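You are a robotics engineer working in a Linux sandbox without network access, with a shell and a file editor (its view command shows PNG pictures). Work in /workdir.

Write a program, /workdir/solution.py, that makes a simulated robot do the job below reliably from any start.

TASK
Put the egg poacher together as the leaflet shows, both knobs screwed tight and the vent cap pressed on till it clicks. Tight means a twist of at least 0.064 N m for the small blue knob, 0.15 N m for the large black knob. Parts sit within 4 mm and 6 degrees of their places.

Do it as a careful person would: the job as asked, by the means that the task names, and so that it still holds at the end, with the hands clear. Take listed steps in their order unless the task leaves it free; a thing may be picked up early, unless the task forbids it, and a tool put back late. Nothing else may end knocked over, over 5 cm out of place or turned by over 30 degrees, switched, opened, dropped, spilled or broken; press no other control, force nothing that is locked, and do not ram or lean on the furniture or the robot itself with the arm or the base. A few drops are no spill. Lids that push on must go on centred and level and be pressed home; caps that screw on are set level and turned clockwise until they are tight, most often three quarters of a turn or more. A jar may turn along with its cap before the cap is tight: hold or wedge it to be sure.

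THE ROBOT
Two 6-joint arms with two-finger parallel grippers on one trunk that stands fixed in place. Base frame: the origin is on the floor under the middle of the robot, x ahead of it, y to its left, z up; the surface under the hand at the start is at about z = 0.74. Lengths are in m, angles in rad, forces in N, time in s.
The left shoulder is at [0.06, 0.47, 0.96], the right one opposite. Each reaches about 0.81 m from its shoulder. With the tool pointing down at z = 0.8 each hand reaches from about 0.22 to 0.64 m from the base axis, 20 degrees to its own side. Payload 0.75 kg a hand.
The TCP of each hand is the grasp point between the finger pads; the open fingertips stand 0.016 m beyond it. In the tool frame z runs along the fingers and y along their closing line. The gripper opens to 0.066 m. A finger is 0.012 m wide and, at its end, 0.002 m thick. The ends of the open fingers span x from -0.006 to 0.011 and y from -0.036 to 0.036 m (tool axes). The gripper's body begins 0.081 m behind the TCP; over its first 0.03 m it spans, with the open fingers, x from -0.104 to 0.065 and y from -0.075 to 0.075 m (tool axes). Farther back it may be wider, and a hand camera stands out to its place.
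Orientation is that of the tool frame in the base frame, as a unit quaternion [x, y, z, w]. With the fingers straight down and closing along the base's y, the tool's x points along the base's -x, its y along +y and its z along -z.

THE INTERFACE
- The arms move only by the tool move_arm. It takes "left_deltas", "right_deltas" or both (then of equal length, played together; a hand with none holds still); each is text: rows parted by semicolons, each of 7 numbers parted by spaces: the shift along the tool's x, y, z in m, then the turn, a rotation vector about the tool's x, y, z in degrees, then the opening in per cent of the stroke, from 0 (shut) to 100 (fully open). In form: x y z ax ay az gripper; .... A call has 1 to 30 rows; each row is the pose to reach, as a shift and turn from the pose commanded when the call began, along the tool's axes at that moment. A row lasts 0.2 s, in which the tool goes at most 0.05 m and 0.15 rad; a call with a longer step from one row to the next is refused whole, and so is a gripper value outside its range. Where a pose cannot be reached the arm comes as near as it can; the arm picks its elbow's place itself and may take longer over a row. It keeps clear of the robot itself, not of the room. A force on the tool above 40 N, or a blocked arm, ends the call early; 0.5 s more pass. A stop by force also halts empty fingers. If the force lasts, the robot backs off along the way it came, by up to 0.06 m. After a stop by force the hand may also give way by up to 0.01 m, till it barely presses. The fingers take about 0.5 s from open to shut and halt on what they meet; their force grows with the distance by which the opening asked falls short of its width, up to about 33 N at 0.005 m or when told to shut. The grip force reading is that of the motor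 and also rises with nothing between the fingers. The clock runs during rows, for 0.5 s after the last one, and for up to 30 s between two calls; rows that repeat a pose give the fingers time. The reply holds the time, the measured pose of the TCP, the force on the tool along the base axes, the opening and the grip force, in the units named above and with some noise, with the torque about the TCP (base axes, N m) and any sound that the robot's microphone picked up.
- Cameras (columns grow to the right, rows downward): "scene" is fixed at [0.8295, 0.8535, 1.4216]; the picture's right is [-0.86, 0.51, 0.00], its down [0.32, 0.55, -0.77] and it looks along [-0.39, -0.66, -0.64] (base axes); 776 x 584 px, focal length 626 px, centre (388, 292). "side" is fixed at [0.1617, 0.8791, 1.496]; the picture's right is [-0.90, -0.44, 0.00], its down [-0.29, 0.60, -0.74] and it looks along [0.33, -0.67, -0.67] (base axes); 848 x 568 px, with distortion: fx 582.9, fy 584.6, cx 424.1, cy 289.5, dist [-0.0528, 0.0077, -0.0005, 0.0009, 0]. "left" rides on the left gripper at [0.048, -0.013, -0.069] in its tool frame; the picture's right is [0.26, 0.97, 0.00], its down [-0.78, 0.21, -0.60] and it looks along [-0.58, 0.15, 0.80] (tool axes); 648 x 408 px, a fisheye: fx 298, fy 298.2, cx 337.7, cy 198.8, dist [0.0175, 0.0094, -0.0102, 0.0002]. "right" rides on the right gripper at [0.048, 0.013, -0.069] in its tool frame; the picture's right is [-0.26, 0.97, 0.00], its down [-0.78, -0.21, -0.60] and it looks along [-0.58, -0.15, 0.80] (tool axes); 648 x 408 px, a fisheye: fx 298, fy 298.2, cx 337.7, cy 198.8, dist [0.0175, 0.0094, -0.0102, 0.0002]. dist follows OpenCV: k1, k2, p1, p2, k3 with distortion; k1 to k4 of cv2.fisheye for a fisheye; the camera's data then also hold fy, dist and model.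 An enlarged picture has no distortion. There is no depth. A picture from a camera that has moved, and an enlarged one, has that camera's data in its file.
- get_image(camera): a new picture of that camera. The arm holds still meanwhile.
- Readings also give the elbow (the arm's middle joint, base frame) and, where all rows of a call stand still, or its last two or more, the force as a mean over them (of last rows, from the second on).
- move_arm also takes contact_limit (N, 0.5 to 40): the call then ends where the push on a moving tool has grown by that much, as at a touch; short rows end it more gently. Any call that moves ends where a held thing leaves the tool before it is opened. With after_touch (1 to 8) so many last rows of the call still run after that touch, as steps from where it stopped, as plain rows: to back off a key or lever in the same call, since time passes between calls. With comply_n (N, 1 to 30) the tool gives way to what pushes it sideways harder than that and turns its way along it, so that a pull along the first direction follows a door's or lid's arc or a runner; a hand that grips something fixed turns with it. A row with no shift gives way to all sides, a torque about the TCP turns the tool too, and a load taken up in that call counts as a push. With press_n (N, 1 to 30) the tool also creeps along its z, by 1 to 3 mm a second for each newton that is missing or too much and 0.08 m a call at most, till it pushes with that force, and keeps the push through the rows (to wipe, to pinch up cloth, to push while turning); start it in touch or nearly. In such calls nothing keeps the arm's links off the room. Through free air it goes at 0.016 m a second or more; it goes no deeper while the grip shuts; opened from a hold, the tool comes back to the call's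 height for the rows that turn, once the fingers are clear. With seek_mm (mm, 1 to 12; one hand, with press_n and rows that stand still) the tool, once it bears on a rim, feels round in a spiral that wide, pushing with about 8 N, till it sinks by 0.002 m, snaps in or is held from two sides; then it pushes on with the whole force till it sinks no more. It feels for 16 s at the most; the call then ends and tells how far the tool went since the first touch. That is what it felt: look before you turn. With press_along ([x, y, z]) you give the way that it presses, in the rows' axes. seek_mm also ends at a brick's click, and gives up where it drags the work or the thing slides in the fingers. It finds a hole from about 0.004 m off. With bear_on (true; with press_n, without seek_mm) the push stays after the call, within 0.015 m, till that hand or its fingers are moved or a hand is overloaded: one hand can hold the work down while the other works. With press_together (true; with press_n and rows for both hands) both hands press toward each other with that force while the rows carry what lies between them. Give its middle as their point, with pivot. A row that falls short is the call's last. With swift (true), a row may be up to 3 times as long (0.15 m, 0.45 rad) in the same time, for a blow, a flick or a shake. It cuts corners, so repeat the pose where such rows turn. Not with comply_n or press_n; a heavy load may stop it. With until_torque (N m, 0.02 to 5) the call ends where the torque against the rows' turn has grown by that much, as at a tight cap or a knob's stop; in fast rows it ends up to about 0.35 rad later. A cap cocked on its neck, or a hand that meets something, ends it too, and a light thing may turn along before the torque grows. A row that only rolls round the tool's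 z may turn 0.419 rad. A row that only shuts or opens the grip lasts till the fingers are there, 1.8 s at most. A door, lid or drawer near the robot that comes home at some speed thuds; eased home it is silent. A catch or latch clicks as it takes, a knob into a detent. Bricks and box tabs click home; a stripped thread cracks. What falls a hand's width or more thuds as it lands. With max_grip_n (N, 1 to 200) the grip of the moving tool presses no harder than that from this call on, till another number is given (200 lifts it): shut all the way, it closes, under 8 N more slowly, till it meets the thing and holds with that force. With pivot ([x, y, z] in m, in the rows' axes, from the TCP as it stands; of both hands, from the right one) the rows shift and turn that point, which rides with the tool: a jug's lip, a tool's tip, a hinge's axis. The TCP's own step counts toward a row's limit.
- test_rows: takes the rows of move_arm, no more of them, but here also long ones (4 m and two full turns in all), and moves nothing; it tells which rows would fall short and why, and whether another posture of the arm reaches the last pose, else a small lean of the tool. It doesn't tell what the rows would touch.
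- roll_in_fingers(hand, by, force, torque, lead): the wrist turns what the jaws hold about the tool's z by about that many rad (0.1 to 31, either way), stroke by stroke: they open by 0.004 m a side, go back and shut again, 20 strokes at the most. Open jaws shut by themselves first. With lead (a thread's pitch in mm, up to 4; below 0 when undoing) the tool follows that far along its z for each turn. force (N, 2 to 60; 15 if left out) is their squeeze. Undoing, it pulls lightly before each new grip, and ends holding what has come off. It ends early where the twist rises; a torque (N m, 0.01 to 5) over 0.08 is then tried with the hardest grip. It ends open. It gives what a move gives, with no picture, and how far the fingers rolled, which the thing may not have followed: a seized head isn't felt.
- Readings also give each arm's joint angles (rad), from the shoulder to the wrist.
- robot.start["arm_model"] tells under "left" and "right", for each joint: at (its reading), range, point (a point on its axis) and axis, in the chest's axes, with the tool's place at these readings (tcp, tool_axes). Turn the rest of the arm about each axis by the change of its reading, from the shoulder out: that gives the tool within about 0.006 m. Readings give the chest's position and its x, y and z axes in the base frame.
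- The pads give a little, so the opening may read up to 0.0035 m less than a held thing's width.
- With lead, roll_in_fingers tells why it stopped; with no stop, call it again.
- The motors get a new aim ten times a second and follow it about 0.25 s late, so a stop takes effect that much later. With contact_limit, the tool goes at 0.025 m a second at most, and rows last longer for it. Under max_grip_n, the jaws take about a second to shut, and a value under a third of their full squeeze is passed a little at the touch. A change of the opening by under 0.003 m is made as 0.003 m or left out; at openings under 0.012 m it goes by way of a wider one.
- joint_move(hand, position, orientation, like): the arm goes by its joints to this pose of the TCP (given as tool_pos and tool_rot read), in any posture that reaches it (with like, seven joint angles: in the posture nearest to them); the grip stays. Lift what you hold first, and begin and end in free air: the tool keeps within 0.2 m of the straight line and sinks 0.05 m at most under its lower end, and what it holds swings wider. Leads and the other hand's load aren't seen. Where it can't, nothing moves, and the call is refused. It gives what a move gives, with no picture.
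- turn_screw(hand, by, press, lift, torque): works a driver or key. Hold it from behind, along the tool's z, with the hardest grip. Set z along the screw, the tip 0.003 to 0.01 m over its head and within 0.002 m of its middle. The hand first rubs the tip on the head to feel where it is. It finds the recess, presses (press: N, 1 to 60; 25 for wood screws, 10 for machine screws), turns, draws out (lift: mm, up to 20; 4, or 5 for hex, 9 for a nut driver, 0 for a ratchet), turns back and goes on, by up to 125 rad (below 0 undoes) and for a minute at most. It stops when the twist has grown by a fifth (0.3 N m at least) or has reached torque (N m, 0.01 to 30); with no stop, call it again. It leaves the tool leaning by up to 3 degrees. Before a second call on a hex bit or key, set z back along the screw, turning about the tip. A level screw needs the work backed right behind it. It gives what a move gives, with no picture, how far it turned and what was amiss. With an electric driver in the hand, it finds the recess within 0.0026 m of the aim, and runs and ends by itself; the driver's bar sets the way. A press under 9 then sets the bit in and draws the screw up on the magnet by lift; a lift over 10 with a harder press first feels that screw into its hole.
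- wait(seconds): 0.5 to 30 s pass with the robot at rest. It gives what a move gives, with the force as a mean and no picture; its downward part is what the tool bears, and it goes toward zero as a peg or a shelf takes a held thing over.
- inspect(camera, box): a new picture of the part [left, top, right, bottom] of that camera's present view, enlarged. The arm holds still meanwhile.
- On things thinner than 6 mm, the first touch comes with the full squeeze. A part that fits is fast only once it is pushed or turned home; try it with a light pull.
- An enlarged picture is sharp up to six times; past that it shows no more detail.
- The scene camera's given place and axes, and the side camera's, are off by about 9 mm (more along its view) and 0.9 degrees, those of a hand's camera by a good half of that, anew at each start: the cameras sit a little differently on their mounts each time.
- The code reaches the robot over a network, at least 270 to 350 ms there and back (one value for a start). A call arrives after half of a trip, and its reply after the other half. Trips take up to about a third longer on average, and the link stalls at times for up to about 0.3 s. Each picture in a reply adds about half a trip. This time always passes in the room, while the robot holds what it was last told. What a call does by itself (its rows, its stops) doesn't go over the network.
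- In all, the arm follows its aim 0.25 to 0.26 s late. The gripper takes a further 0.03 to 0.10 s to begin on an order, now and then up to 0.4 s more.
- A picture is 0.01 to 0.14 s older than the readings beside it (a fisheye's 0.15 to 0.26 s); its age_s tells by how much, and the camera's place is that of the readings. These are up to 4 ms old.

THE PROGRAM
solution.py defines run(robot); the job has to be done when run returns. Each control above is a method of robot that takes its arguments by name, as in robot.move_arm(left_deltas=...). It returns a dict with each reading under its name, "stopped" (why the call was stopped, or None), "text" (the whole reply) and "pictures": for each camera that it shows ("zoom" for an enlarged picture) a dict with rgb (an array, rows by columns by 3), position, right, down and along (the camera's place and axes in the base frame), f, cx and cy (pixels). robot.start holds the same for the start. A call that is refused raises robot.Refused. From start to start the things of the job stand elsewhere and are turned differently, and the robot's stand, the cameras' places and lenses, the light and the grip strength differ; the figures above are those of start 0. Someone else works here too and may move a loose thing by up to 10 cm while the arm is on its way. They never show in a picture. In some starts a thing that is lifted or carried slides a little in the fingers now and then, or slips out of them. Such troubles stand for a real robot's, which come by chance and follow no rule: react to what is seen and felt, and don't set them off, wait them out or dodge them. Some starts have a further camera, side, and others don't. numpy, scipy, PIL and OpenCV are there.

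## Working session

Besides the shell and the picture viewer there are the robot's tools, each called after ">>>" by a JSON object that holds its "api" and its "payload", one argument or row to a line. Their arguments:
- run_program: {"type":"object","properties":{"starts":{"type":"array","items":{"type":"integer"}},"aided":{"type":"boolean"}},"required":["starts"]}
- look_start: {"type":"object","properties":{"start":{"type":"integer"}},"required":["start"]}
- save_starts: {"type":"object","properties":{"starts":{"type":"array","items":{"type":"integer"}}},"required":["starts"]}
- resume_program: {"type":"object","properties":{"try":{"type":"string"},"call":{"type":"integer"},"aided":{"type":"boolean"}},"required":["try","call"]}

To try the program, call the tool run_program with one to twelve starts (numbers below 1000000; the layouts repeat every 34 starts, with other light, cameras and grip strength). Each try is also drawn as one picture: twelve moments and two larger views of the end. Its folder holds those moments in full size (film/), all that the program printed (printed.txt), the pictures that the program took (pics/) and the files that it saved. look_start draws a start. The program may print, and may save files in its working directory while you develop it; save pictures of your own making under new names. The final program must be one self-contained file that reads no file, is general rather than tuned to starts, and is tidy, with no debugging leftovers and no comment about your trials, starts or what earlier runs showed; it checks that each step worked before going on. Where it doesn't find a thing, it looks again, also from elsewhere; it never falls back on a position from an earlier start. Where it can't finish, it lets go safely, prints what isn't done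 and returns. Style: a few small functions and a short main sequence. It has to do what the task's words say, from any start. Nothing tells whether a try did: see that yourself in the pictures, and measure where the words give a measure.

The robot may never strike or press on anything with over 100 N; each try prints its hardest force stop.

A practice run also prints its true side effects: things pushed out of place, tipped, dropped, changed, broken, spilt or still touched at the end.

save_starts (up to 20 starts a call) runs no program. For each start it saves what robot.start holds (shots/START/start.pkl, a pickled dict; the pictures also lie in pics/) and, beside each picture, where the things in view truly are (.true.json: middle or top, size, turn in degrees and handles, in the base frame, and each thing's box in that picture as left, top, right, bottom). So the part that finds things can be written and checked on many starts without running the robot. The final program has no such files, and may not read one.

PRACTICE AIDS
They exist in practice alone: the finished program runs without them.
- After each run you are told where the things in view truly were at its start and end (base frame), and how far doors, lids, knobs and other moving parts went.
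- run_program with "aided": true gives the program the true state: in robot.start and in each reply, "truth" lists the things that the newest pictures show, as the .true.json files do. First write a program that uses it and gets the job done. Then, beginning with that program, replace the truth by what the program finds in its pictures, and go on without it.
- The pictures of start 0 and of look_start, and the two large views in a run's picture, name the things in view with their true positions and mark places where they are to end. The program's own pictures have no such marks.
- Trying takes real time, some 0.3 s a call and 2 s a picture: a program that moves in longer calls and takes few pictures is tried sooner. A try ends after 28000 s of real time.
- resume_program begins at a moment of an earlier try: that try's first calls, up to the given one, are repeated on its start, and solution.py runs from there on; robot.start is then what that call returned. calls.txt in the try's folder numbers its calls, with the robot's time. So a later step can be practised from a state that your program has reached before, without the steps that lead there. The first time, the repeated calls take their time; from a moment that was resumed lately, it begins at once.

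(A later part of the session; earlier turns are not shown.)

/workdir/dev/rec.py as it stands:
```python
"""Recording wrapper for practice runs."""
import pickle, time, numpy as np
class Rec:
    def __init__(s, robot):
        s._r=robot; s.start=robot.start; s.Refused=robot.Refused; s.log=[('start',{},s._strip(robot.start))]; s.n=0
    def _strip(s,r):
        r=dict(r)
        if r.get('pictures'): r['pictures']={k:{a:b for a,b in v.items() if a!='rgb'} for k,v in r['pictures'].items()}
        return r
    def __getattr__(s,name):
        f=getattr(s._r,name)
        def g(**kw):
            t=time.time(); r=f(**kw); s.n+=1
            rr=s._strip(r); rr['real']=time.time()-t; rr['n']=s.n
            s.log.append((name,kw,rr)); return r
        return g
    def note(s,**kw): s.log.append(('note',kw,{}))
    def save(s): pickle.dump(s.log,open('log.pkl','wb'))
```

```bash
cd /workdir; cat src/f_task.py; cat dev/build.sh dev/harness.py dev/x7.py
```

```text
# ---------------------------------------------------------------- the pan

WORK = np.array([0.32, 0.03])


def hook(arm, centre, pull):
    """The tool pose with open fingers against the inside of the pan's wall, on the side of the pull."""
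    tip = np.r_[centre + 80 * MM * pull, TABLE + 0.036]
    pose = arm.reaching(tip + 0.016 * UP, bearing(-pull))
    if pose is None:
        raise Failure("the pan is out of reach")
    return frame(tip - 0.016 * pose[:3, 2], pose[:3, :3])


def in_the_way(bench, pan):
    """The things that the pan would run into on its way to the work place."""
    bench.reserved = swept(pan.footprint, WORK - pan.xy)
    blocking = []
    for thing in bench.things:
        own = pan.footprint[:1 if thing.part is LID else None]
        closest = gap(thing.footprint, swept(own, WORK - pan.xy))
        if thing is not pan and closest < min(0.012, gap(thing.footprint, own) - 0.003):
            blocking.append(thing)
    return sorted(blocking, key=lambda thing: thing.part.radius)


def drag_pan(bench, pan):
    """Hook the fingers into the pan and draw it to the work place."""
    pull = (WORK - pan.xy) / norm(WORK - pan.xy)
    arm = min(bench.arms, key=lambda arm: max(norm(xy + 0.08 * pull - arm.shoulder[:2]) for xy in (pan.xy, WORK)))
    bench.use(arm).travel(arm.raised(hook(arm, pan.xy, pull), TABLE + 0.19), opening=STROKE)
    expected = pan.xy
    must_see(bench, arm, pan, arm.look(), 0.13)
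    if norm(pan.xy - expected) > 0.02:
        return
    pull = (WORK - pan.xy) / norm(WORK - pan.xy)
    start = hook(arm, pan.xy - 0.012 * pull, pull)
    arm.move(arm.raised(lifted(start, 0.045), 0), start, opening=0.03)
    arm.move(hook(arm, WORK - min(0.01, norm(WORK - pan.xy)) * pull, pull), speed=0.3)
    arm.trim(hook(arm, WORK, pull))
    end = hook(arm, WORK - 0.012 * pull, pull)
    arm.move(end, arm.raised(end, TABLE + 0.08))
    arm.move(arm.raised(end, TABLE + 0.19), opening=STROKE)
    pan.moved_to(upright(WORK, TABLE, pan.yaw))
    must_see(bench, arm, pan, arm.look(), 0.06)


def bring_pan(bench, pan):
    """Clear the way and bring the pan to where both hands can work upright."""
    for _ in range(4):
        if norm(WORK - pan.xy) < 8 * MM:
            pan.fitted = True
            return
        for thing in in_the_way(bench, pan):
            persist(bench, thing, set_aside)
        drag_pan(bench, pan)
    raise Failure("the pan doesn't come to the work place")


# ---------------------------------------------------------------- assembly

SEATS = {  # part: what it sits on, its foot's distance from that one's axis and its height on it, its way in (mm)
    CARRIER: (PAN, 0, 46, 16), BLUE_KNOB: (CARRIER, 0, 14.5, 8), CUP: (CARRIER, 56, -23.5, 26),
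    LID: (PAN, 0, 51.5, 10.5), COLLAR: (LID, 0, 46, 16), BLACK_KNOB: (LID, 0, 54, 8), CAP: (LID, 56, 48.5, 8)}
TWISTS = {BLUE_KNOB: 0.064, BLACK_KNOB: 0.15}
MOST_LEAN = {CARRIER: 20, LID: 20, CUP: 32}
ROLL = 2.8
TRIES = 4


def seats(bench, part):
    """The poses that the part may end in, in the frame of what it sits on."""
    base, radius, height, _ = SEATS[part]
    if part is CUP:
        poses = [upright(heading(turn) * radius * MM, height * MM, turn) for turn in np.arange(45, 360, 90) * DEG]
        taken = np.array([thing.xy for thing in bench.things if thing.part is CUP and thing.fitted] + [(0, 0)])
        return [pose for pose in poses if norm(taken - (bench[base].pose @ pose)[:2, 3]).min() > 0.03]
    return [upright((radius * MM, 0), height * MM, turn) for turn in np.arange(0, 2 * np.pi - 0.01, part.period or 10 * DEG)]


def tipped(arm, pose, lean):
    """A pose leaning a little toward the shoulder, which lengthens the arm's reach."""
    return nudged(pose, np.r_[0, 0, 0, np.cross(heading(bearing(pose[:3, 3] - arm.shoulder)), UP) * lean])


def best_seat(bench, arm, part, held):
    """The seat that suits a part held like this best, in the frame of what it sits on; None if none is in reach."""
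    base, options = bench[SEATS[part][0]].pose, []
    for seat in seats(bench, part):
        for lean in np.array([0, 3, 6] if part is CUP else [0]) * DEG:
            pose = tipped(arm, base @ seat, lean)
            tool = pose @ inverse(held)
            joints = arm.solve_all([tool, lifted(tool, (SEATS[part][3] + 5) * MM)])
            if joints is not None and tool[2, 2] < -np.cos(22 * DEG):
                roll = joints[0] @ arm.clockwise
                cost = (-norm(pose[:2, 3] - bench.right.shoulder[:2]) if part is CUP else
                        tool[:3, 0] @ -base[:3, 0] if part is CAP else abs(roll + ROLL) if part in TWISTS else abs(roll))
                options.append((cost, len(options), inverse(base) @ pose))
                break
    return min(options)[2] if options else None


def fetch(bench, thing):
    """Take a thing in a grip that also reaches its seat; first bring it nearer if there is no such grip."""
    def choose(arms):
        return best_grip(bench, arms, thing, MOST_LEAN.get(thing.part, 0),
                         lambda arm, held: best_seat(bench, arm, thing.part, held) is not None)

    for _ in range(3):
        choice = choose(bench.arms)
        if choice:
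            break
        set_aside(bench, thing)
    if choice and thing.part in LARGE:
        arm, pan = choice[0], bench[PAN]
        for turn in (-50, 50):
            must_see(bench, arm, pan, look_at(bench, arm, pan, turn), 0.05)
    return pick(bench, thing, choose)


def sight_base(bench, arm, base, view):
    for thing in bench.things:
        if thing.fitted and thing.part in SMALL and SEATS[thing.part][0] is base.part:
            view.hide_part(thing.part, thing.pose)
    must_see(bench, arm, base, view, 3 * MM)


def offer(bench, arm):
    """Hold the load just above the way in to its seat, steered by the camera; returns the seat's pose."""
    part = arm.load.part
    base, way_in = bench[SEATS[part][0]], SEATS[part][3] * MM
    seat = best_seat(bench, arm, part, arm.held)
    if seat is None:
        raise Failure(f"the seat of the {part.name} is out of reach")
    carry(bench, arm, lifted(base.pose @ seat, way_in + 0.025))
    for height in (0.010, 0.003):
        view = measure_load(arm, arm.look())
        if part in SMALL:
            sight_base(bench, arm, base, view)
        arm.settle(holding_at(arm, lifted(base.pose @ seat, way_in + height)), 0.7 * MM)
    return base.pose @ seat


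def height_over(arm, seat):
    return (arm.tool @ arm.held - seat)[2, 3]


def lower(arm, seat):
    """Lower the load into its seat, feeling for the way in where it catches."""
    height = height_over(arm, seat)
    while height > 0:
        height = max(height - 8 * MM, -MM)
        arm.trim(holding_at(arm, lifted(seat, height)))
        if height_over(arm, seat) > height + 5 * MM:
            break
    if height_over(arm, seat) > 3 * MM:
        arm.seek(5, 8)
    if height_over(arm, seat) > 4 * MM:
        raise Failure(f"the {arm.load.part.name} doesn't go in")


def regrip(arm, tool):
    """Let go of a knob, roll the hand back and take the knob again."""
    arm.grip(gape(arm.load.part))
    arm.move(tool)
    arm.settle(tool, 1.5 * MM)
    arm.grip(0)


def screw(arm, seat):
    """Run a knob down its stud stroke by stroke, bearing on it so that the work doesn't turn along."""
    part, start = arm.load.part, holding_at(arm, seat)
    arm.seek(4, 6)
    for _ in range(12):
        turning = arm.clockwise * (ROLL - arm.command @ arm.clockwise)
        if not arm.glide(turning, 20, until_torque=0.06):
            break
        arm.glide(-arm.push(6), 2)
        regrip(arm, start)
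        arm.glide(arm.push(6), 2)
    else:
        raise Failure(f"the {part.name} doesn't take the thread")
    regrip(arm, start)
    tighten(arm)


def tighten(arm):
    arm.glide(arm.push(18), 3)
    arm.glide(arm.clockwise * 1.5, 30, until_torque=1.3 * TWISTS[arm.load.part])


def press_on(arm, seat):
    """Press the cap on until it clicks."""
    arm.seek(4, 30)


def check_seated(bench, arm, thing, seat):
    arm.move(arm.raised(arm.tool, thing.level + (0.17 if thing.part in LARGE else 0.10)), opening=STROKE)
    must_see(bench, arm, thing, arm.look(), 3 * MM)
    if norm(thing.xy - seat[:2, 3]) > 4 * MM:
        raise Failure(f"the {thing.part.name} doesn't sit in its place")
    thing.fitted = True


def install(bench, thing):
    arm = fetch(bench, thing)
    seat = offer(bench, arm)
    (screw if thing.part in TWISTS else press_on if thing.part is CAP else lower)(arm, seat)
    let_go(arm)
    thing.moved_to(seat)
    for other in bench.things:
        other.mark += other.fitted
    check_seated(bench, arm, thing, seat)


def persist(bench, thing, step):
    """Try a step on a thing several times; after a failure free the hand and find the thing anew."""
    for _ in range(TRIES):
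        try:
            return step(bench, thing)
        except Failure as trouble:
            print(f"Trying again, as {trouble}.")
            free_hand(bench)
            search(bench, thing)
    raise Failure(f"the {thing.part.name} could not be handled")


def free_hand(bench):
    """Set down what the busy hand still holds and raise the hand."""
    arm = bench.busy
    if arm.load and arm.read("opening") > 1.5 * MM:
        put_down(bench, arm)
    arm.load = None
    arm.move(arm.raised(arm.tool, TABLE + 0.2))


def in_order(bench, parts):
    return [thing for part in parts
            for thing in sorted(bench.things, key=lambda thing: norm(thing.xy - bench.left.shoulder[:2])) if thing.part is part]
#!/bin/bash
# build.sh [tail files...] -> dev/core.py (library only) and solution.py (library + tails)
cd /workdir; cat src/[a-f]_*.py > dev/core.py
if [ $# -gt 0 ]; then cat dev/core.py "$@" > solution.py; fi


# ---------------------------------------------------------------- dev harness
import sys, pickle, traceback, time
sys.path.insert(0, '/workdir/dev')
from rec import Rec
from layouts import conv, layout, SHORT as LONG
np.set_printoptions(precision=1, suppress=True, linewidth=200)
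SHORT = dict(pan=PAN, carrier=CARRIER, lid=LID, cup=CUP, collar=COLLAR, blue=BLUE_KNOB, black=BLACK_KNOB, cap=CAP)
_look = Arm.look
def look_and_save(self):
    view = _look(self)
    n = self.robot.n
    cv2.imwrite(f'i{n:04d}.png', view.lens['rgb'][:, :, ::-1])
    self.robot.note(view=n, arm=self.name, q=view.q, opening=view.opening, error=self.error.copy(), spread=self.error_spread.copy(), mount=self.mount, white=self.white)
    return view
Arm.look = look_and_save
def say(robot, *a): print(f'[{robot.n}]', *a, flush=True)
def dump(bench, name):
    arms = [{k: (v and bench.things.index(v) if k == 'load' else v) for k, v in a.__dict__.items() if k not in ('robot', 'reading')} for a in bench.arms]
    things = [{**t.__dict__, 'part': t.part.name} for t in bench.things]
    n = bench.left.robot.n
    pickle.dump(dict(arms=arms, things=things, busy=bench.busy and bench.busy.name, n=n, places=getattr(bench, 'places', None), room=getattr(bench, 'room', None), reserved=bench.reserved), open(f'state_{name}.pkl', 'wb'))
    print(f'[{n}] checkpoint {name}', flush=True)
def restore(robot, name):
    import glob
    S = [(pickle.load(open(f, 'rb')), f) for f in sorted(glob.glob(f'/workdir/runs/*/state_{name}.pkl'), reverse=True)]
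    s, f = min(S, key=lambda s: round(sum(abs(a['q'] - np.array(robot.start[a['name'] + '_joint angles'])[JOINTS]).sum() for a in s[0]['arms']), 3))
    print('restored', f, s['n']); bench = Bench.__new__(Bench); arms = []
    reply = robot.wait(seconds=0.5); robot.n = s['n'] + 1
    for d in s['arms']:
        a = Arm.__new__(Arm); a.__dict__.update(d); a.robot = robot; a.reading = reply; arms.append(a)
    bench.left, bench.right = bench.arms = tuple(arms); parts = {p.name: p for p in SHORT.values()}
    bench.things = [Thing(**{k: v for k, v in {**t, 'part': parts[t['part']]}.items() if k in Thing.__dataclass_fields__}) for t in s['things']]
    bench.busy = {a.name: a for a in arms}.get(s['busy'])
    bench.places, bench.room, bench.reserved = s.get('places'), s.get('room'), s.get('reserved')
    for a in arms: a.load = None if a.load is None else bench.things[a.load]
    G.bench = bench
    return bench
def true_things(robot):
    t = robot.start['truth']; t = t['things'] if isinstance(t, dict) else t
    return [Thing(SHORT[n], upright(c, TABLE, y)) for n, c, y in conv(t) if n in SHORT]
def guarded(robot, main):
    G.robot = robot = Rec(robot)
    try: main(robot)
    except Exception: traceback.print_exc(file=sys.stdout)
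    finally: robot.save()
def tr(robot, reply=None):
    """short truth from a fresh look"""
    t = (reply or robot.get_image(camera='scene')).get('truth'); t = t['things'] if isinstance(t, dict) else t
    return t
def brief(things, *names):
    return ' | '.join(f"{t['name'].split()[-1]} {np.array(t['centre']) * 1000} y{t['yaw']} t{t['tilt']}" for t in things if any(n in t['name'] for n in names))
def force(arm): return np.array(arm.reading.get(arm.name + '_mean force', arm.read('force')))
class G: robot = None; bench = None; quiet = False
NAME = {v: k for k, v in SHORT.items()}
HALF = dict(pan=31, carrier=11.25, lid=31, cup=24.5, collar=4, blue=10.5, black=14.5, cap=8.5)
def truth_now():
    out = {}
    for _, _, r in G.robot.log[::-1][:60]:
        for t in r.get('truth') or []:
            if LONG.get(t['name']) in SHORT and (LONG[t['name']] not in out or out[LONG[t['name']]][0] is r): out.setdefault(LONG[t['name']], [r]).append(t)
    return {k: v[1:] for k, v in out.items()}
def true_of(part, xy):
    ts = truth_now().get(NAME[part])
    if not ts: return None
    t = min(ts, key=lambda t: norm(conv([t])[0][1] - xy)); n, c, y = conv([t])[0]
    return np.r_[c * 1000, t['centre'][2] * 1000 - 740 - HALF[n]], t['yaw'], t['tilt']
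def vs_truth(part, pose):
    t = true_of(part, pose[:2, 3])
    if t is None: return ''
    o = f"err {(pose[:3, 3] - TABLE * UP) * 1000 - t[0]}"
    if part.period: o += ' yaw %.0f' % np.degrees(wrap(bearing(pose[:, 0]) - t[1] * DEG, part.period))
    return o + (f' TILT {t[2]}' if t[2] > 1 else '')
def vs_seat(part, xy):
    base, radius, height, _ = SEATS[part]; t, b = true_of(part, xy), true_of(base, xy)
    if t is None or b is None: return ''
    turns = [b[1] + 45 + 90 * k for k in range(4)] if part is CUP else [b[1]]
    turn = min(turns, key=lambda a: norm(t[0] - b[0] - radius * heading(np.radians(a))))
    o = f"TRUE off seat {t[0] - b[0] - radius * heading(np.radians(turn)) - height * UP} tilt {t[2]}"
    return o + (' yaw %.0f' % np.degrees(wrap((t[1] - turn) * DEG, part.period)) if part.period else '')
def extra(arm):
    return ' '.join(l for l in arm.reading['text'].split('\n') if not l.startswith(('left_', 'right_', 'time_s', 'chest', 'truth', 'left joints', 'right joints', 'stops so')))[:330]
def log(*a): print(f'[{G.robot.n}]', *a, flush=True)
def wrapped(name, after, owner=None):
    f = getattr(owner, name) if owner else globals()[name]
    def g(*a, **k):
        r = f(*a, **k)
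        try: after(r, *a, **k)
        except Exception: traceback.print_exc(file=sys.stdout)
        return r
    setattr(owner, name, g) if owner else globals().__setitem__(name, g)
def remember(r, *a, **k): G.fit = r
wrapped('fit_edges', remember)
_update = Thing.update
def update(self, view, fit): G.used = fit; _update(self, view, fit)
Thing.update = update
def after_sight(ok, bench, arm, thing, view, slack):
    f = G.used if ok else G.fit
    log(' sight', arm.name[0], thing.part.name, 'slack %.0f' % (slack * 1000), ok, 'm %.2f s %.2f' % (f.match, f.shown), vs_truth(thing.part, thing.pose), 'votes %.2f' % np.max(thing.votes) if thing.part in (PAN, CUP) else '')
wrapped('sight', after_sight)
_measure = measure_load
def measure_load(arm, view):
    before = arm.held; G.robot.note(load=arm.load.part.name, held=arm.held); r = _measure(arm, view)
    log(' load', arm.name[0], arm.load.part.name, 'open %.1f' % (1000 * arm.read('opening')), 'm %.2f s %.2f' % (G.fit.match, G.fit.shown), 'change', twist_between(before, arm.held) * [1000, 1000, 1000, 57, 57, 57], vs_truth(arm.load.part, arm.tool @ arm.held)); return r
wrapped('pick', lambda arm, bench, thing, choose: log('PICKED', arm.name, thing.part.name, 'lean %.0f' % np.degrees(np.arccos(min(1, -arm.tool[2, 2])))))
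def after_offer(seat, bench, arm):
    log('OFFERED', arm.load.part.name, 'believed', (arm.tool @ arm.held - seat)[:3, 3] * 1000, vs_seat(arm.load.part, seat[:2, 3])); G.seat = seat
wrapped('offer', after_offer)
wrapped('seek', lambda r, arm, w, n: log(' seek', w, n, 'believed', (arm.tool @ arm.held - G.seat)[:3, 3] * 1000, vs_seat(arm.load.part, G.seat[:2, 3]), 'F', force(arm), extra(arm)), Arm)
wrapped('lower', lambda r, arm, seat: log(' lowered believed', (arm.tool @ arm.held - seat)[:3, 3] * 1000, vs_seat(arm.load.part, seat[:2, 3]), 'F', force(arm)))
wrapped('set_aside', lambda r, bench, thing: log('SET ASIDE', thing.part.name, thing.xy * 1000, vs_truth(thing.part, thing.pose)))
wrapped('drag_pan', lambda r, bench, pan: log('DRAGGED', pan.xy * 1000, vs_truth(PAN, pan.pose)))
def after_install(r, bench, thing):
    log('INSTALLED', thing.part.name, vs_seat(thing.part, thing.xy), 't %.0f' % bench.busy.reading['time_s']); dump(bench, f'{NAME[thing.part]}{sum(t.fitted for t in bench.things)}')
wrapped('install', after_install)
_take = Arm.take_in
def take_in(self, reply):
    _take(self, reply)
    if G.robot and extra(self).strip() and not G.quiet: log('  !', extra(self)[:200])
Arm.take_in = take_in
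_free = free_hand
def free_hand(bench):
    tb = traceback.extract_tb(sys.exc_info()[2]); log('TROUBLE at', '>'.join(f.name for f in tb if f.name != 'g')); _free(bench)
def which(robot):
    pan = [x for x in conv(robot.start['truth']) if x[0] in ('pan', 'carrier', 'lid')]
    return min(range(34), key=lambda i: sum(norm(c - x[1]) for n, c, y in layout(i) for x in pan if x[0] == n))
TRIES = 2
def angles(arm):
    part = arm.load.part; k, b, p = (true_of(x, G.seat[:2, 3]) for x in (part, SEATS[part][0], PAN))
    return 'q6 %.1f lag %.1f Tz %.2f Fz %.0f knob %.0f base %.0f pan %.0f z %.1f' % (np.degrees(arm.q @ arm.clockwise), 1000 * (arm.command - arm.q) @ arm.clockwise, arm.read('ft_torque')[2], force(arm)[2], k[1], b[1], p[1], k[0][2] - b[0][2]), b[1]
wrapped('regrip', lambda r, arm, tool: log(' regrip open %.1f' % (1000 * arm.read('opening')), angles(arm)[0], vs_seat(arm.load.part, G.seat[:2, 3])))
def tighten(arm):
    dump(G.bench, 'run_down_' + NAME[arm.load.part])
    arm.glide(arm.push(18), 3); log('  pressed', angles(arm)[0])
    if G.layout % 2:
        arm.glide(arm.clockwise * 0.2, 3); log('  on', angles(arm)[0])
        for k in range(8): arm.glide(-arm.clockwise * 0.05, 1); log('  undo', angles(arm)[0])
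    start = angles(arm)[1]
    for k in range(30):
        arm.glide(arm.clockwise * 0.04, 1); text, base = angles(arm); log('  tighten', text)
        if abs(wrap(np.radians(base - start))) > 5 * DEG: break
def main(robot):
    G.layout = which(robot); log('layout', G.layout)
    G.bench = bench = Bench(robot)
    for a in bench.arms: log('mount', a.calibrate_mount(robot.start['pictures'][a.name]))
    survey(bench); dump(bench, 'survey')
    for t in bench.things: log('  ', t.part.name, vs_truth(t.part, t.pose))
    persist(bench, bench[PAN], bring_pan); dump(bench, 'dragged')
    parts = (CARRIER, CUP, BLUE_KNOB) if G.layout in (1, 5, 16, 23, 27, 30) else (LID, COLLAR, CAP, BLACK_KNOB)
    for thing in in_order(bench, parts):
        try: persist(bench, thing, install)
        except Failure as e:
            log('GAVE UP', e)
            if thing.part in LARGE: return
def run(robot): guarded(robot, main)
```

```bash
cd /workdir; cat /tmp/tab3.py; cat /tmp/hv.py; cat dev/mock.py dev/mockall.sh dev/cache17.py; cat /tmp/a.py /tmp/b.py
```

```text
exec(open('/tmp/tab.py').read().split("if __name__")[0])
def votes2(view,pose,sc=.15,base=.25,px=1.5,ko=.5):
    eye=apply(inverse(pose),view.camera[:3,3])
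    def on_flange(spots):
        local=spun(spots*MM); return eye+(local-eye)*(eye[2]-.029)/(eye[2]-local[...,2:])
    def colours(p):
        u=view.pixels(apply(pose,p)); return view.sample(u),view.sample(u,view.free)
    sides=on_flange(np.array([[31.5,y,z] for y in(-9,9) for z in(30,34,38,42,46)]+[[x,y,48] for y in(-9,9) for x in(30.5,32.5)]))
    d=max(px*norm(eye)/300,.0015)/.0315
    (a,fa),(b,fb)=(colours(sides@rot(k*d*UP).T) for k in(-1,1))
    step=(np.clip(norm(a-b)/(sc*norm(a+b)/2+.02),0,1)-base)*fa*fb
    face=on_flange(np.array([[31.5,y,z] for y in np.arange(-7.5,8,2.5) for z in(39,44,48)]))
    c,f=colours(face)
    return step.mean(1)+ko*((norm(face[...,:2])>.0365)*(likeness(CUP,c)-.5)*f).mean(1)
poses=[upright(w.fit.xy,w.fit.pose[2,3]) for w in W]
near=np.array([w.fit.distance<.25 and w.fit.shown>.8 and w.p[2]<TABLE+.005 for w in W])
keys=[(w.run,tuple(np.round(w.p[:2],2)),round(w.yaw,1)) for w in W]
def acc(V,sel):
    G={}
    for v,k,w in zip(V,keys,W):
        if sel(w) and w.p[2]<TABLE+.005: G.setdefault(k,[]).append(v*min(1,.25/w.fit.distance)**2)
    e=np.array([np.degrees(abs(wrap(YAWS[gaussian_filter1d(sum(g),1.5,mode='wrap').argmax()]-k[2]))) for k,g in G.items()]); return '%d/%d'%((e>15).sum(),len(e))
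for a in((.15,.25,1.5,.5),(.1,.3,1.5,.5),(.25,.2,1.5,.5),(.15,.25,2.5,.5),(.15,.25,1.5,1),(.25,.2,2.5,.5),(.25,.2,1.5,1)):
    V=np.array([votes2(w,p,*a) for w,p in zip(W,poses)]); e=score(str(a),V); print('    near bad %d/%d'%((e[near]>15).sum(),near.sum()),'survey groups bad',acc(V,lambda w:w.n<30),'all',acc(V,lambda w:True))
V=np.array([tab_votes(w,p) for w,p in zip(W,poses)]); e=score('old',V); print('    near bad %d/%d'%((e[near]>15).sum(),near.sum()),'survey groups bad',acc(V,lambda w:w.n<30),'all',acc(V,lambda w:True))
import sys; sys.path.insert(0,'/workdir/dev')
from cache17 import *
import dataclasses
def spun(points): return np.array([apply(upright((0,0),0,y),points) for y in YAWS])
def hv(view,pose,mode):
    spots=np.array([[x,y,40] for x in range(135,240,10) for y in(-20,-6,6,20)])*MM
    pixels=view.pixels(pose[:3,3]+spun(spots)); blue=view.sample(pixels)[...,2].reshape(len(YAWS),-1,4)
    free=view.sample(pixels,view.free).reshape(blue.shape).min(2)
    side=np.minimum(blue[...,0],blue[...,3]); 
    ridge=side/(np.maximum(blue[...,1],blue[...,2])+.01)
    return (np.clip(np.minimum((ridge-1.15)/.4,(side-mode)/.1),-.2,1)*free).mean(1)
def edge(view,pose,yaw,w=11):
    x=np.arange(135,236,5); pts=np.array([[a,s*w,40] for s in(-1,1) for a in x])*MM; t=np.array([[-s,0,0] for s in(-1,1) for a in x],float)
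    g=upright(pose[:2,3],pose[2,3],yaw); sp=np.diag([.2*MM]*3+[.001,.001,.05])**2
    return fit_edges(view,lambda p:(pts,t,np.tile(DARK,(len(t),1))),g,sp,12)
def lv(view,pose,col,reach=2):
    part=dataclasses.replace(LID,discs=((56,0,10,48.5,48.5,col),))
    pts,t,c=outline(part,view,pose,rings=False)
    con,_,shown=edge_profiles(view,[spun(pts).reshape(-1,3),spun(t).reshape(-1,3),np.tile(c,(len(YAWS),1))],upright(pose[:2,3],pose[2,3]),reach)
    return np.where(shown,np.clip(con.max(1)/.2,0,1)-.3,0).reshape(len(YAWS),-1).mean(1)
out=[]
for run in sorted(glob.glob('runs/017_*')):
    for v in records(run):
        if v.load or v.n>130: continue
        for n,p,y,tilt in v.true:
            if n not in('pan','lid') or tilt>1 or norm(p-v.camera[:3,3])>.5: continue
            part=P[n]; f=fit_part(v,part,upright(p[:2],p[2],y),6*MM,False)
            if f.match<.3 or f.shown<.45: continue
            if n=='pan': out.append((n,v.run,v.n,y,f.distance,p,dict(old=handle_votes(v,f.pose),a=hv(v,f.pose,.2),b=hv(v,f.pose,.4),c=hv(v,f.pose,.55))))
            else: out.append((n,v.run,v.n,y,f.distance,p,dict(metal=lv(v,f.pose,METAL),any=lv(v,f.pose,ANY),any1=lv(v,f.pose,ANY,1),red=lv(v,f.pose,(1.2,-1.2,0)),red3=lv(v,f.pose,(3,-3,0)),mix=lv(v,f.pose,(3,-2.5,0)))))
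pickle.dump(out,open('/tmp/hv.pkl','wb'))
"""Kinematic dry run of the planning on all layouts: python3 dev/mock.py [starts]"""
import sys,time,traceback; sys.path.insert(0,'/workdir/dev')
import core; from tv import *; import plot
N={v:k for k,v in P.items()}
class W: pass
def setup(i,jitter=0):
    b=Bench(Fake(i%34)); rng=np.random.default_rng(i); W.rows=0; W.calls=0; W.looks=0; W.log=[]; W.b=b; W.minclear=(1,'')
    b.things=[Thing(P[n],upright(c,TABLE,y)) for n,c,y in layout(i) if n in P]
    for part in LARGE+SMALL:
        if not any(t.part is part for t in b.things): b.things.append(Thing(part,upright((.3,-.6+.06*SMALL.index(part)),TABLE)))
    for k in range(jitter):
        t=b.things[rng.integers(len(b.things))]
        for _ in range(50):
            old=t.pose; t.pose=upright(t.xy+heading(rng.uniform(0,7))[:2]*rng.uniform(.03,.1),TABLE,t.yaw)
            if gap(t.footprint,b.footprints(t))>.005 and t.xy[0]-t.part.radius>.2 and t.xy[0]+t.part.radius<(.72 if t.xy[1]>-.1 else .8) and min(norm(t.xy-a.shoulder[:2]) for a in b.arms)<max(.68,min(norm(old[:2,3]-a.shoulder[:2]) for a in b.arms)): break
            t.pose=old
    g=np.stack(np.meshgrid(*(np.arange(*s,.01) for s in AREA.T),indexing='ij'),-1).reshape(-1,2); ys=np.vstack([t.footprint for t in b.things])
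    b.places=g; b.room=np.minimum.reduce([g[:,0]-.195,.72-g[:,0]+.08*(g[:,1]<-.15),(ys[:,1]+ys[:,2]).max()+.03-g[:,1],g[:,1]-(ys[:,1]-ys[:,2]).min()+.05])
    for a in b.arms: a.reading={'stopped':None,'text':'',a.name+'_opening':STROKE}; a.q=a.command=a.solve(overlook(a,*PARKING)); a.turned=0
    return b
def send(self,commands,opening=None,**o):
    assert len(commands)<=30; W.rows+=len(commands); W.calls+=1; self.asked=self.asked if opening is None else opening
    P_=[self.chain(c)[0] for c in [self.command]+list(commands)]
    for a,b in zip(P_,P_[1:]): t=twist_between(a,b); assert norm(t[:3])<.15 and norm(t[3:])<.45,t
    for c in commands:
        T=self.chain(c)[0]
        if self.load and self.asked==0 and self.load.part is not PAN:
            pose=T@self.held
            for t in W.b.things:
                if t is not self.load and not t.fitted:
                    for x,y,r,top in t.footprint:
                        d=max(norm(pose[:2,3]-[x,y])-r-self.load.part.radius,pose[2,3]-top)
                        if d<W.minclear[0]: W.minclear=(d,f'{self.load.part.name} vs {t.part.name}')
    self.q=self.command=commands[-1].copy(); self.sag=np.zeros(6)
    self.reading={'stopped':None,'text':'click',self.name+'_opening':max(self.asked,GRIPS[self.load.part][1]*MM if self.load else 0)}
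    if 'until_torque' in o:
        self.turned+=1
        if self.turned%8 in(7,0): self.reading['stopped']='torque'
core.PLAY*=0; Arm.send=send; Arm.push=lambda s,n:np.zeros(6)
class V:
    def hide_part(s,*a): pass
def look(s): W.looks+=1; return V()
Arm.look=look; core.sight=lambda *a:True; core.measure_load=lambda a,v:v
_pd=core.put_down
def pd(b,a):
    t=a.load; o=t.xy; lean=np.degrees(np.arccos(-a.tool[2,2])); _pd(b,a); W.log.append('%s:%s(%d)%dcm'%(a.name[0],'rim' if t.part is CUP and a.held[2,3]<.045 else N[t.part],lean,100*norm(t.xy-o)))
core.put_down=pd
_of=core.offer
def of(b,a):
    l0=np.degrees(np.arccos(min(1,-a.tool[2,2]))); s=_of(b,a); lean=np.degrees(np.arccos(min(1,-a.tool[2,2])))
    if max(l0,lean)>4 or (a.name=='right')!=(a.load.part in(LID,COLLAR,BLACK_KNOB,CAP)): W.log.append('>%s:%s(%d/%d)'%(a.name[0],N[a.load.part],l0,lean))
    return s
core.offer=of
def pr(*a):
    tb=traceback.extract_tb(sys.exc_info()[2]); W.log.append('['+a[0][17:]+' @'+'>'.join(f.name for f in tb[1:])+']')
core.print=pr
if __name__=='__main__':
    ims=[]
    for i in map(int,sys.argv[1:]) if sys.argv[1:] else range(34):
        b=setup(i,0 if i<34 else 3); t0=time.time(); im=plot.base(str(i))
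        for t in b.things: plot.draw(im,N[t.part],t.xy,t.yaw,1)
        try:
            persist(b,b[PAN],bring_pan)
            for t in b.things: plot.draw(im,N[t.part],t.xy,t.yaw)
            W.log.append('|')
            for t in in_order(b,SEATS): persist(b,t,install)
        except Failure as e: W.log.append('FAIL '+str(e))
        except Exception as e: pr(' '*17+repr(e)[:80])
        print(i,' '.join(W.log),'| %ds %d looks cpu %.0f clear %.0f %s'%(W.rows*.2+W.calls*.85,W.looks,time.time()-t0,W.minclear[0]*1000,W.minclear[1]),flush=True); ims.append(im)
    cv2.imwrite('/tmp/lay.png',plot.grid(ims,5))
cd /workdir; export OMP_NUM_THREADS=1; a=${1:-0}
timeout 400 python3 dev/mock.py $(seq $((a+17)) $((a+33))) > /tmp/m2.txt 2>&1 &
timeout 400 python3 dev/mock.py $(seq $a $((a+16))) > /tmp/m1.txt 2>&1; wait; cat /tmp/m1.txt /tmp/m2.txt | sed 's/>l:cup(1) //g; s/ looks//' | cut -c1-${2:-300}
"""Cache views of runs with truth and load notes."""
import sys; sys.path.insert(0,'/workdir/dev')
from tv import *
from layouts import SHORT as LONG
HALF = dict(pan=31, carrier=11.25, lid=31, cup=24.5, collar=4, blue=10.5, black=14.5, cap=8.5)
def truths(v):
    out=[]
    for t in v.truth or []:
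        if LONG.get(t['name']) in P:
            n,c,y=conv([t])[0]; out.append((n,np.r_[c,t['centre'][2]-HALF[n]*MM],y,t['tilt']))
    return out
def records(run,only=None):
    L=pickle.load(open(f'{run}/log.pkl','rb')); loads={}; last=None
    for name,k,r in L:
        if name=='note' and 'view' in k: last=k['view']
        if name=='note' and 'load' in k: loads[last]=(k['load'],k['held'])
    for n,a,v in views(run,only=only):
        v.n,v.run,v.load,v.true,v.arm=n,run[5:],loads.get(n),truths(v),a.name
        yield v
BY={p.name:p for p in P.values()}; KEY={p:k for k,p in P.items()}
import pickle,sys,numpy as np
np.set_printoptions(precision=1,suppress=True,linewidth=200)
run,a,b,h=sys.argv[1],int(sys.argv[2]),int(sys.argv[3]),sys.argv[4]
names=sys.argv[5:]
L=pickle.load(open(f'/workdir/runs/{run}/log.pkl','rb'))
for name,k,r in L:
    if name!='note' and a<=r.get('n',-1)<=b:
        t=r.get('truth') or []
        s=' | '.join(f"{x['name'].split()[-1]} {np.array(x['centre'])*1000} y{x['yaw']} t{x['tilt']}" for x in t if any(n in x['name'] for n in names))
        if h+'_tool_pos' in r: print(r['n'],name,np.array(r[h+'_tool_pos'])*1000,'F',np.array(r[h+'_force']),'op %.1f'%(1000*r[h+'_opening']),s, r.get('stopped') or '')
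        else: print(r['n'],name,s)
import pickle,sys,numpy as np
np.set_printoptions(precision=3,suppress=True,linewidth=200)
run,a,b,h=sys.argv[1],int(sys.argv[2]),int(sys.argv[3]),sys.argv[4]
L=pickle.load(open(f'/workdir/runs/{run}/log.pkl','rb'))
for name,k,r in L:
    if name=='move_arm' and a<=r.get('n',-1)<=b:
        rows=k.get(h+'_deltas','').split(';')
        print(r['n'],len(rows),{x:y for x,y in k.items() if 'deltas' not in x},'last',rows[-1],'\n   q',np.array(r[h+'_joint angles']),'F',np.array(r[h+'_force']),'t',r['time_s'])
```

View /workdir/start0/pics/000_scene.png

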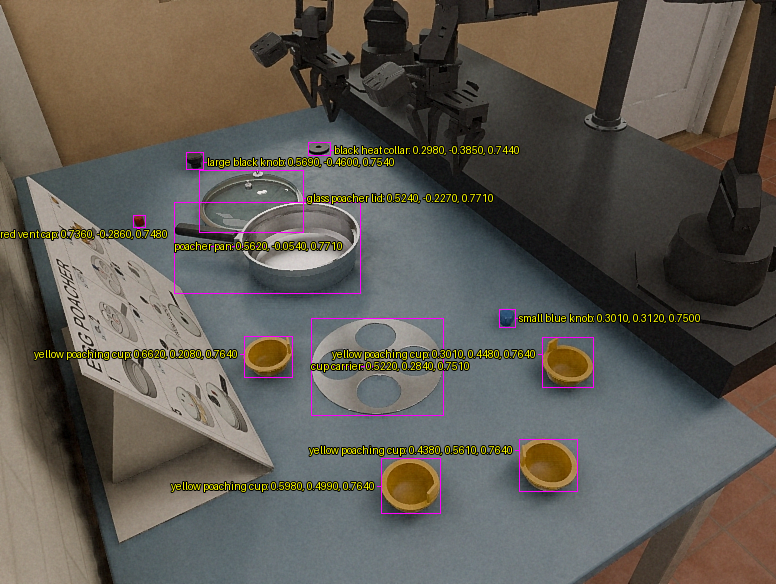

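```bash
cd /workdir; ls runs/003_start8/pics; cat dev/tv.py dev/rec.py; cat /tmp/tab.py | head -20; cat runs/017_start1/printed.txt | tail -80 | cut -c1-220
```

```text
000_left.json
000_left.png
000_right.json
000_right.png
000_scene.json
000_scene.png
000_side.json
000_side.png
001_zoom.json
001_zoom.png
002_zoom.json
002_zoom.png
003_zoom.json
003_zoom.png
004_zoom.json
004_zoom.png
005_zoom.json
005_zoom.png
006_zoom.json
006_zoom.png
007_zoom.json
007_zoom.png
008_zoom.json
008_zoom.png
009_zoom.json
009_zoom.png
"""Offline helpers."""
import sys,pickle,glob,time; sys.path.insert(0,'/workdir/dev')
from core import *; from layouts import layout,conv; from mont import mont
np.set_printoptions(precision=1,suppress=True,linewidth=200)
P=dict(pan=PAN,carrier=CARRIER,lid=LID,cup=CUP,collar=COLLAR,blue=BLUE_KNOB,black=BLACK_KNOB,cap=CAP)
class Fake:
    def __init__(s,i): s.start=pickle.load(open(f'/workdir/shots/{i}/start.pkl','rb'))
def canvas(v,s=1,mask=True):
    im=v.lens['rgb'][:,:,::-1].copy()
    if mask:
        e=cv2.morphologyEx(v.free,cv2.MORPH_GRADIENT,np.ones((2,2)))>0; im[e]=(160,0,160)
    return cv2.resize(im,None,fx=s,fy=s,interpolation=cv2.INTER_CUBIC)
def dots(im,v,X,col=(0,0,255),s=1):
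    for u in v.pixels(X):
        x,y=int(round((u[0]+.5)*s-.5)),int(round((u[1]+.5)*s-.5))
        if 0<=x<im.shape[1] and 0<=y<im.shape[0]: im[y:y+2,x:x+2]=col
def show(im,v,part,pose,col=(0,0,255),s=1,txt=None):
    dots(im,v,apply(pose,outline(part,v,pose)[0]),col,s)
    if txt: u=(v.pixels(pose[:3,3])*s).astype(int); cv2.putText(im,txt,(int(u[0]),int(u[1])),0,.45,col,1)
def replay(run,start):
    """yield (arm, picture) for the hand pictures of an old-format run"""
    L=pickle.load(open(f'{run}/log.pkl','rb')); r=Fake(start); A={h:Arm(r,h) for h in('left','right')}; last=None
    for h,a in A.items(): a.calibrate_mount(r.start['pictures'][h])
    for name,k,rep in L[1:]:
        if 'left_tool_pos' in rep: last=rep
        if name=='get_image' and k['camera'] in A:
            f=glob.glob(f"{run}/i{rep['n']:03d}.png")
            if f:
                a=A[k['camera']]; a.take_in(last); p=dict(rep['pictures'][k['camera']]); p['rgb']=cv2.imread(f[0])[:,:,::-1].copy(); yield a,p,rep['n']
def views(run,state=None,only=None):
    """yield (n, arm, view) of a harness run; calibration as at that time, or from state_<state>.pkl"""
    L=pickle.load(open(f'{run}/log.pkl','rb')); s=int(run.rstrip('/').split('start')[-1].split('_')[0])
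    r=Fake(s%34); 
    if 'arm_model' in L[0][2]:
        for h in('left','right'): L[0][2]['pictures'][h]['rgb']=r.start['pictures'][h]['rgb']
        r.start=L[0][2]
    A={h:Arm(r,h) for h in('left','right')}; S=state and pickle.load(open(state if '/' in state else f'{run}/state_{state}.pkl','rb'))
    for i,(name,k,rep) in enumerate(L):
        if name=='note' and 'view' in k and (only is None or k['view'] in only):
            a=A[k['arm']]; p=dict(L[i-1][2]['pictures'][a.name]); p['rgb']=cv2.imread(f"{run}/i{k['view']:04d}.png")[:,:,::-1].copy()
            a.error,a.error_spread,a.mount,a.white=k['error'],k['spread'],k['mount'],k['white']
            if S:
                d=[x for x in S['arms'] if x['name']==a.name][0]; a.error,a.error_spread=d['error'],d['error_spread']
            a.q=k['q']; a.reading={a.name+'_opening':k['opening']}
            v=a.view_of(p); v.truth=L[i-1][2].get('truth'); v.tool=a.tool
            yield k['view'],a,v
"""Recording wrapper for practice runs."""
import pickle, time, numpy as np
class Rec:
    def __init__(s, robot):
        s._r=robot; s.start=robot.start; s.Refused=robot.Refused; s.log=[('start',{},s._strip(robot.start))]; s.n=0
    def _strip(s,r):
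        r=dict(r)
        if r.get('pictures'): r['pictures']={k:{a:b for a,b in v.items() if a!='rgb'} for k,v in r['pictures'].items()}
        return r
    def __getattr__(s,name):
        f=getattr(s._r,name)
        def g(**kw):
            t=time.time(); r=f(**kw); s.n+=1
            rr=s._strip(r); rr['real']=time.time()-t; rr['n']=s.n
            s.log.append((name,kw,rr)); return r
        return g
    def note(s,**kw): s.log.append(('note',kw,{}))
    def save(s): pickle.dump(s.log,open('log.pkl','wb'))
import sys; sys.path.insert(0,'/workdir/dev')
from cache17 import *
W=pickle.load(open('/tmp/cups.pkl','rb'))
def spun(points):
    return np.array([apply(upright((0,0),0,y),points) for y in YAWS])
def edge_votes(view,pose,sc=0.12,base=0.35,reach=1,w2=9):
    eye=apply(inverse(pose),view.camera[:3,3])
    pts=np.array([[x,y,z] for y in(-w2,w2) for x in(29.5,33.5) for z in(33,37,41,45)]+[[x,y,49] for y in(-w2,w2) for x in(30.5,32.5)]+[[x,y,49] for x in(29.5,33.5) for y in(-6,-2,2,6)])*MM
    tan=np.array([[0,0,1]]*16+[[1,0,0]]*4+[[0,1,0]]*8,float)
    P_,T=spun(pts).reshape(-1,3),spun(tan).reshape(-1,3)
    drop=lambda p:(eye+(p-eye)*(eye[2]-.029)/(eye[2]-p[:,2:]))[:,:2]
    a=drop(P_); d=(drop(P_+1e-4*T)-a)/1e-4
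    radial=abs((a*d).sum(1))/norm(a)
    w=np.where(abs(norm(a)-.0317)<.006,radial,norm(d))
    c,_,shown=edge_profiles(view,[P_,T,0*T],upright(pose[:2,3],pose[2,3],0) ,reach) if False else edge_profiles(view,[P_,T,0*T],pose,reach)
    return ((np.clip(c.max(1)/sc,0,1)-base)*np.minimum(w,1)*shown).reshape(len(YAWS),-1).mean(1)
def outside_votes(view,pose):
    spots = np.stack(np.meshgrid([31.5], np.arange(-7.5, 8, 2.5), [49, 44, 39]), -1).reshape(-1, 3) * MM
    local=spun(spots); eye=apply(inverse(pose), view.camera[:3, 3]); pixels=view.pixels(apply(pose,local))
    behind = norm((eye + (local - eye) * (eye[2] - 29 * MM) / (eye[2] - local[..., 2:]))[..., :2])
[275] PICKED left cup lean 0
[277]  load l cup open 2.8 m 0.78 s 0.62 change [ 0.2  0.2 -0.1 -0.   0.4  0. ] err [-2.9 -4.4  0.1] yaw -1 TILT 2
[277]  sight l carrier slack 3 False m 0.69 s 0.09 err [-3.4 -3.2  0.1] yaw 0 
Trying again, as the carrier is not where it was.
[277] TROUBLE at persist>install>offer>sight_base>must_see
[279]  load l cup open 2.8 m 0.94 s 0.62 change [-0.2  0.   0.2 -0.3 -0.5  0. ] err [-1.9 -3.1  0.5] yaw -1 TILT 2
[287]  sight l cup slack 130 True m 0.85 s 1.00 err [-2.  -2.9  0.9] yaw 2 votes 0.34
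[287] GAVE UP the cup could not be handled
[289]  sight l blue knob slack 130 True m 0.55 s 1.00 err [-2.8 -3.2  1.2] 
[291]  sight l blue knob slack 5 True m 0.50 s 1.00 err [-3.4 -3.2  2.1] 
[293]  sight l blue knob slack 2 True m 0.41 s 1.00 err [-3.5 -3.   2.9] 
[299]  load l blue knob open 22.4 m 0.44 s 0.69 change [ 1.3 -0.6 -0.5 -0.   1.5 -0. ] err [-4.4 -2.6  2.9]
[299] PICKED left blue knob lean 0
[301]  load l blue knob open 22.4 m 0.40 s 0.69 change [-0.3  0.1  0.9  0.2  0.2 -0. ] err [-4.3 -4.4  2. ]
[301]  sight l carrier slack 3 True m 0.47 s 0.27 err [-4.6 -3.4 -0.3] yaw 0 
[306]  load l blue knob open 22.4 m 0.49 s 0.71 change [-0.1  0.   0.2  0.3  0.4 -0. ] err [-4.1 -4.1  1.8] TILT 2
[306]  sight l carrier slack 3 True m 0.55 s 0.25 err [-4.6 -3.2 -0. ] yaw 0 
[310] OFFERED blue knob believed [-1.1 -0.1  9.3] TRUE off seat [0.  0.  6.2] tilt 0
[311]   ! the left tool went since the first touch: [-0.0104, -0.0019, -0.0008]
[311]  seek 4 6 believed [-9.7 -4.5  8.2] TRUE off seat [0.  0.  7.2] tilt 0 F [0.6 0.2 8. ] the left tool went since the first touch: [-0.0104, -0.0019, -0.0008]
[317]  regrip open 21.6 q6 -157.9 lag 0.5 Tz 0.03 Fz -1 knob -71 base -117 pan -20 z 19.8 TRUE off seat [0.  0.  5.2] tilt 0
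[324]  regrip open 22.4 q6 -157.7 lag -4.8 Tz -0.01 Fz 2 knob -28 base -117 pan -20 z 19.8 TRUE off seat [0.  0.  5.2] tilt 0
[331]  regrip open 22.4 q6 -157.7 lag 3.0 Tz 0.04 Fz -1 knob 15 base -117 pan -20 z 17.8 TRUE off seat [0.  0.  3.2] tilt 0
[341]  regrip open 22.4 q6 -158.0 lag 6.5 Tz -0.02 Fz -1 knob 60 base -130 pan -21 z 16.8 TRUE off seat [0.  0.  2.2] tilt 0
[351]  regrip open 22.3 q6 -157.7 lag 1.6 Tz 0.01 Fz -1 knob 104 base -129 pan -21 z 16.8 TRUE off seat [0.  0.  2.2] tilt 0
[357]  regrip open 22.3 q6 -157.8 lag 0.6 Tz -0.03 Fz -1 knob 148 base -128 pan -20 z 15.8 TRUE off seat [0.  0.  1.2] tilt 0
[359]   ! stopped in row 19 (left hand): the torque grew by the amount asked; the commanded pose is now the measured one
[364]  regrip open 22.4 q6 -157.6 lag 8.1 Tz 0.08 Fz 4 knob -117 base -131 pan -20 z 15.8 TRUE off seat [0.  0.  1.2] tilt 0
[364] checkpoint run_down_blue
[365]   pressed q6 -157.6 lag 8.1 Tz 0.14 Fz 23 knob -116 base -131 pan -20 z 15.8
[366]   on q6 -147.6 lag 33.1 Tz 0.33 Fz 20 knob -126 base -131 pan -20 z 15.8
[367]   undo q6 -147.9 lag -11.9 Tz -0.11 Fz 22 knob -126 base -131 pan -20 z 15.8
[368]   undo q6 -151.1 lag -5.9 Tz -0.06 Fz 18 knob -123 base -131 pan -20 z 15.8
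[369]   undo q6 -153.7 lag -9.9 Tz -0.09 Fz 20 knob -120 base -131 pan -20 z 15.8
[370]   undo q6 -156.6 lag -9.9 Tz -0.11 Fz 21 knob -117 base -131 pan -20 z 15.8
[371]   undo q6 -159.7 lag -5.9 Tz -0.12 Fz 21 knob -114 base -131 pan -20 z 15.8
[372]   undo q6 -162.6 lag -4.9 Tz -0.11 Fz 20 knob -111 base -131 pan -20 z 15.8
[373]   undo q6 -165.3 lag -7.9 Tz -0.05 Fz 24 knob -109 base -131 pan -20 z 15.8
[374]   undo q6 -168.3 lag -5.9 Tz -0.07 Fz 23 knob -105 base -131 pan -20 z 15.8
[375]   tighten q6 -167.2 lag 15.1 Tz 0.12 Fz 20 knob -107 base -131 pan -20 z 15.8
[376]   tighten q6 -165.0 lag 17.1 Tz 0.13 Fz 20 knob -109 base -131 pan -20 z 15.8
[377]   tighten q6 -162.7 lag 17.1 Tz 0.09 Fz 20 knob -111 base -131 pan -20 z 15.8
[378]   tighten q6 -160.5 lag 18.1 Tz 0.13 Fz 20 knob -113 base -131 pan -20 z 15.8
[379]   tighten q6 -158.0 lag 15.1 Tz 0.10 Fz 18 knob -116 base -131 pan -20 z 15.8
[380]   tighten q6 -155.9 lag 18.1 Tz 0.13 Fz 21 knob -118 base -131 pan -20 z 15.8
[381]   tighten q6 -153.5 lag 16.1 Tz 0.19 Fz 19 knob -120 base -131 pan -20 z 15.8
[382]   tighten q6 -151.2 lag 16.1 Tz 0.18 Fz 18 knob -122 base -131 pan -20 z 15.8
[383]   tighten q6 -149.1 lag 19.1 Tz 0.20 Fz 21 knob -124 base -131 pan -20 z 15.8
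[384]   tighten q6 -147.3 lag 28.1 Tz 0.38 Fz 21 knob -126 base -131 pan -20 z 15.8
[385]   tighten q6 -145.3 lag 33.1 Tz 0.40 Fz 20 knob -126 base -131 pan -20 z 15.8
[386]   tighten q6 -143.4 lag 40.1 Tz 0.48 Fz 17 knob -126 base -131 pan -20 z 15.8
[387]   tighten q6 -140.9 lag 36.1 Tz 0.37 Fz 19 knob -126 base -131 pan -20 z 15.8
[388]   tighten q6 -138.6 lag 36.1 Tz 0.36 Fz 18 knob -126 base -131 pan -20 z 15.8
[389]   tighten q6 -136.0 lag 31.1 Tz 0.30 Fz 17 knob -126 base -131 pan -20 z 15.8
[390]   tighten q6 -133.1 lag 20.1 Tz 0.20 Fz 16 knob -126 base -131 pan -21 z 15.8
[391]   tighten q6 -131.4 lag 30.1 Tz 0.22 Fz 16 knob -126 base -131 pan -21 z 15.8
[392]   tighten q6 -129.3 lag 34.1 Tz 0.33 Fz 19 knob -126 base -131 pan -21 z 15.8
[393]   tighten q6 -126.7 lag 28.1 Tz 0.28 Fz 16 knob -126 base -131 pan -21 z 15.8
[394]   tighten q6 -124.9 lag 37.1 Tz 0.43 Fz 16 knob -126 base -131 pan -21 z 15.8
[395]   tighten q6 -122.5 lag 35.1 Tz 0.44 Fz 20 knob -126 base -131 pan -21 z 15.8
[396]   tighten q6 -120.8 lag 45.1 Tz 0.52 Fz 18 knob -126 base -131 pan -21 z 15.8
[397]   tighten q6 -117.3 lag 24.1 Tz 0.32 Fz 14 knob -126 base -131 pan -21 z 15.8
[398]   tighten q6 -115.6 lag 35.1 Tz 0.33 Fz 14 knob -126 base -131 pan -21 z 15.8
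[399]   tighten q6 -113.0 lag 29.1 Tz 0.33 Fz 17 knob -126 base -131 pan -21 z 15.8
[400]   tighten q6 -110.0 lag 17.1 Tz 0.14 Fz 18 knob -127 base -131 pan -21 z 15.8
[401]   tighten q6 -107.8 lag 18.1 Tz 0.12 Fz 13 knob -127 base -132 pan -21 z 15.8
[402]   tighten q6 -105.6 lag 20.1 Tz 0.17 Fz 12 knob -127 base -132 pan -21 z 15.8
[403]   tighten q6 -103.6 lag 25.1 Tz 0.24 Fz 10 knob -128 base -132 pan -21 z 15.8
[404]   tighten q6 -101.3 lag 25.1 Tz 0.24 Fz 13 knob -128 base -132 pan -21 z 15.8
[408]  sight l blue knob slack 3 False m 0.22 s 1.00 err [  0.4  -5.2 -10.3] TILT 10 
Trying again, as the blue knob is not where it was.
[408] TROUBLE at persist>install>check_seated>must_see
[411]  sight l blue knob slack 130 True m 0.26 s 1.00 err [-1.4 -5.5 -9.6] TILT 10 
[413]  sight l blue knob slack 6 False m 0.23 s 1.00 err [-1.4 -5.5 -9.6] TILT 10 
Trying again, as the blue knob is not where it was.
[413] TROUBLE at persist>install>fetch>pick>must_see
[416]  sight l blue knob slack 130 False m 0.22 s 1.00 err [-1.4 -5.5 -9.6] TILT 10 
[418]  sight l blue knob slack 130 False m 0.19 s 1.00 err [-1.4 -5.5 -9.6] TILT 10 
[420]  sight l blue knob slack 130 True m 0.40 s 1.00 err [-4.7 -6.8 -9.8] TILT 10 
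[420] GAVE UP the blue knob could not be handled
```

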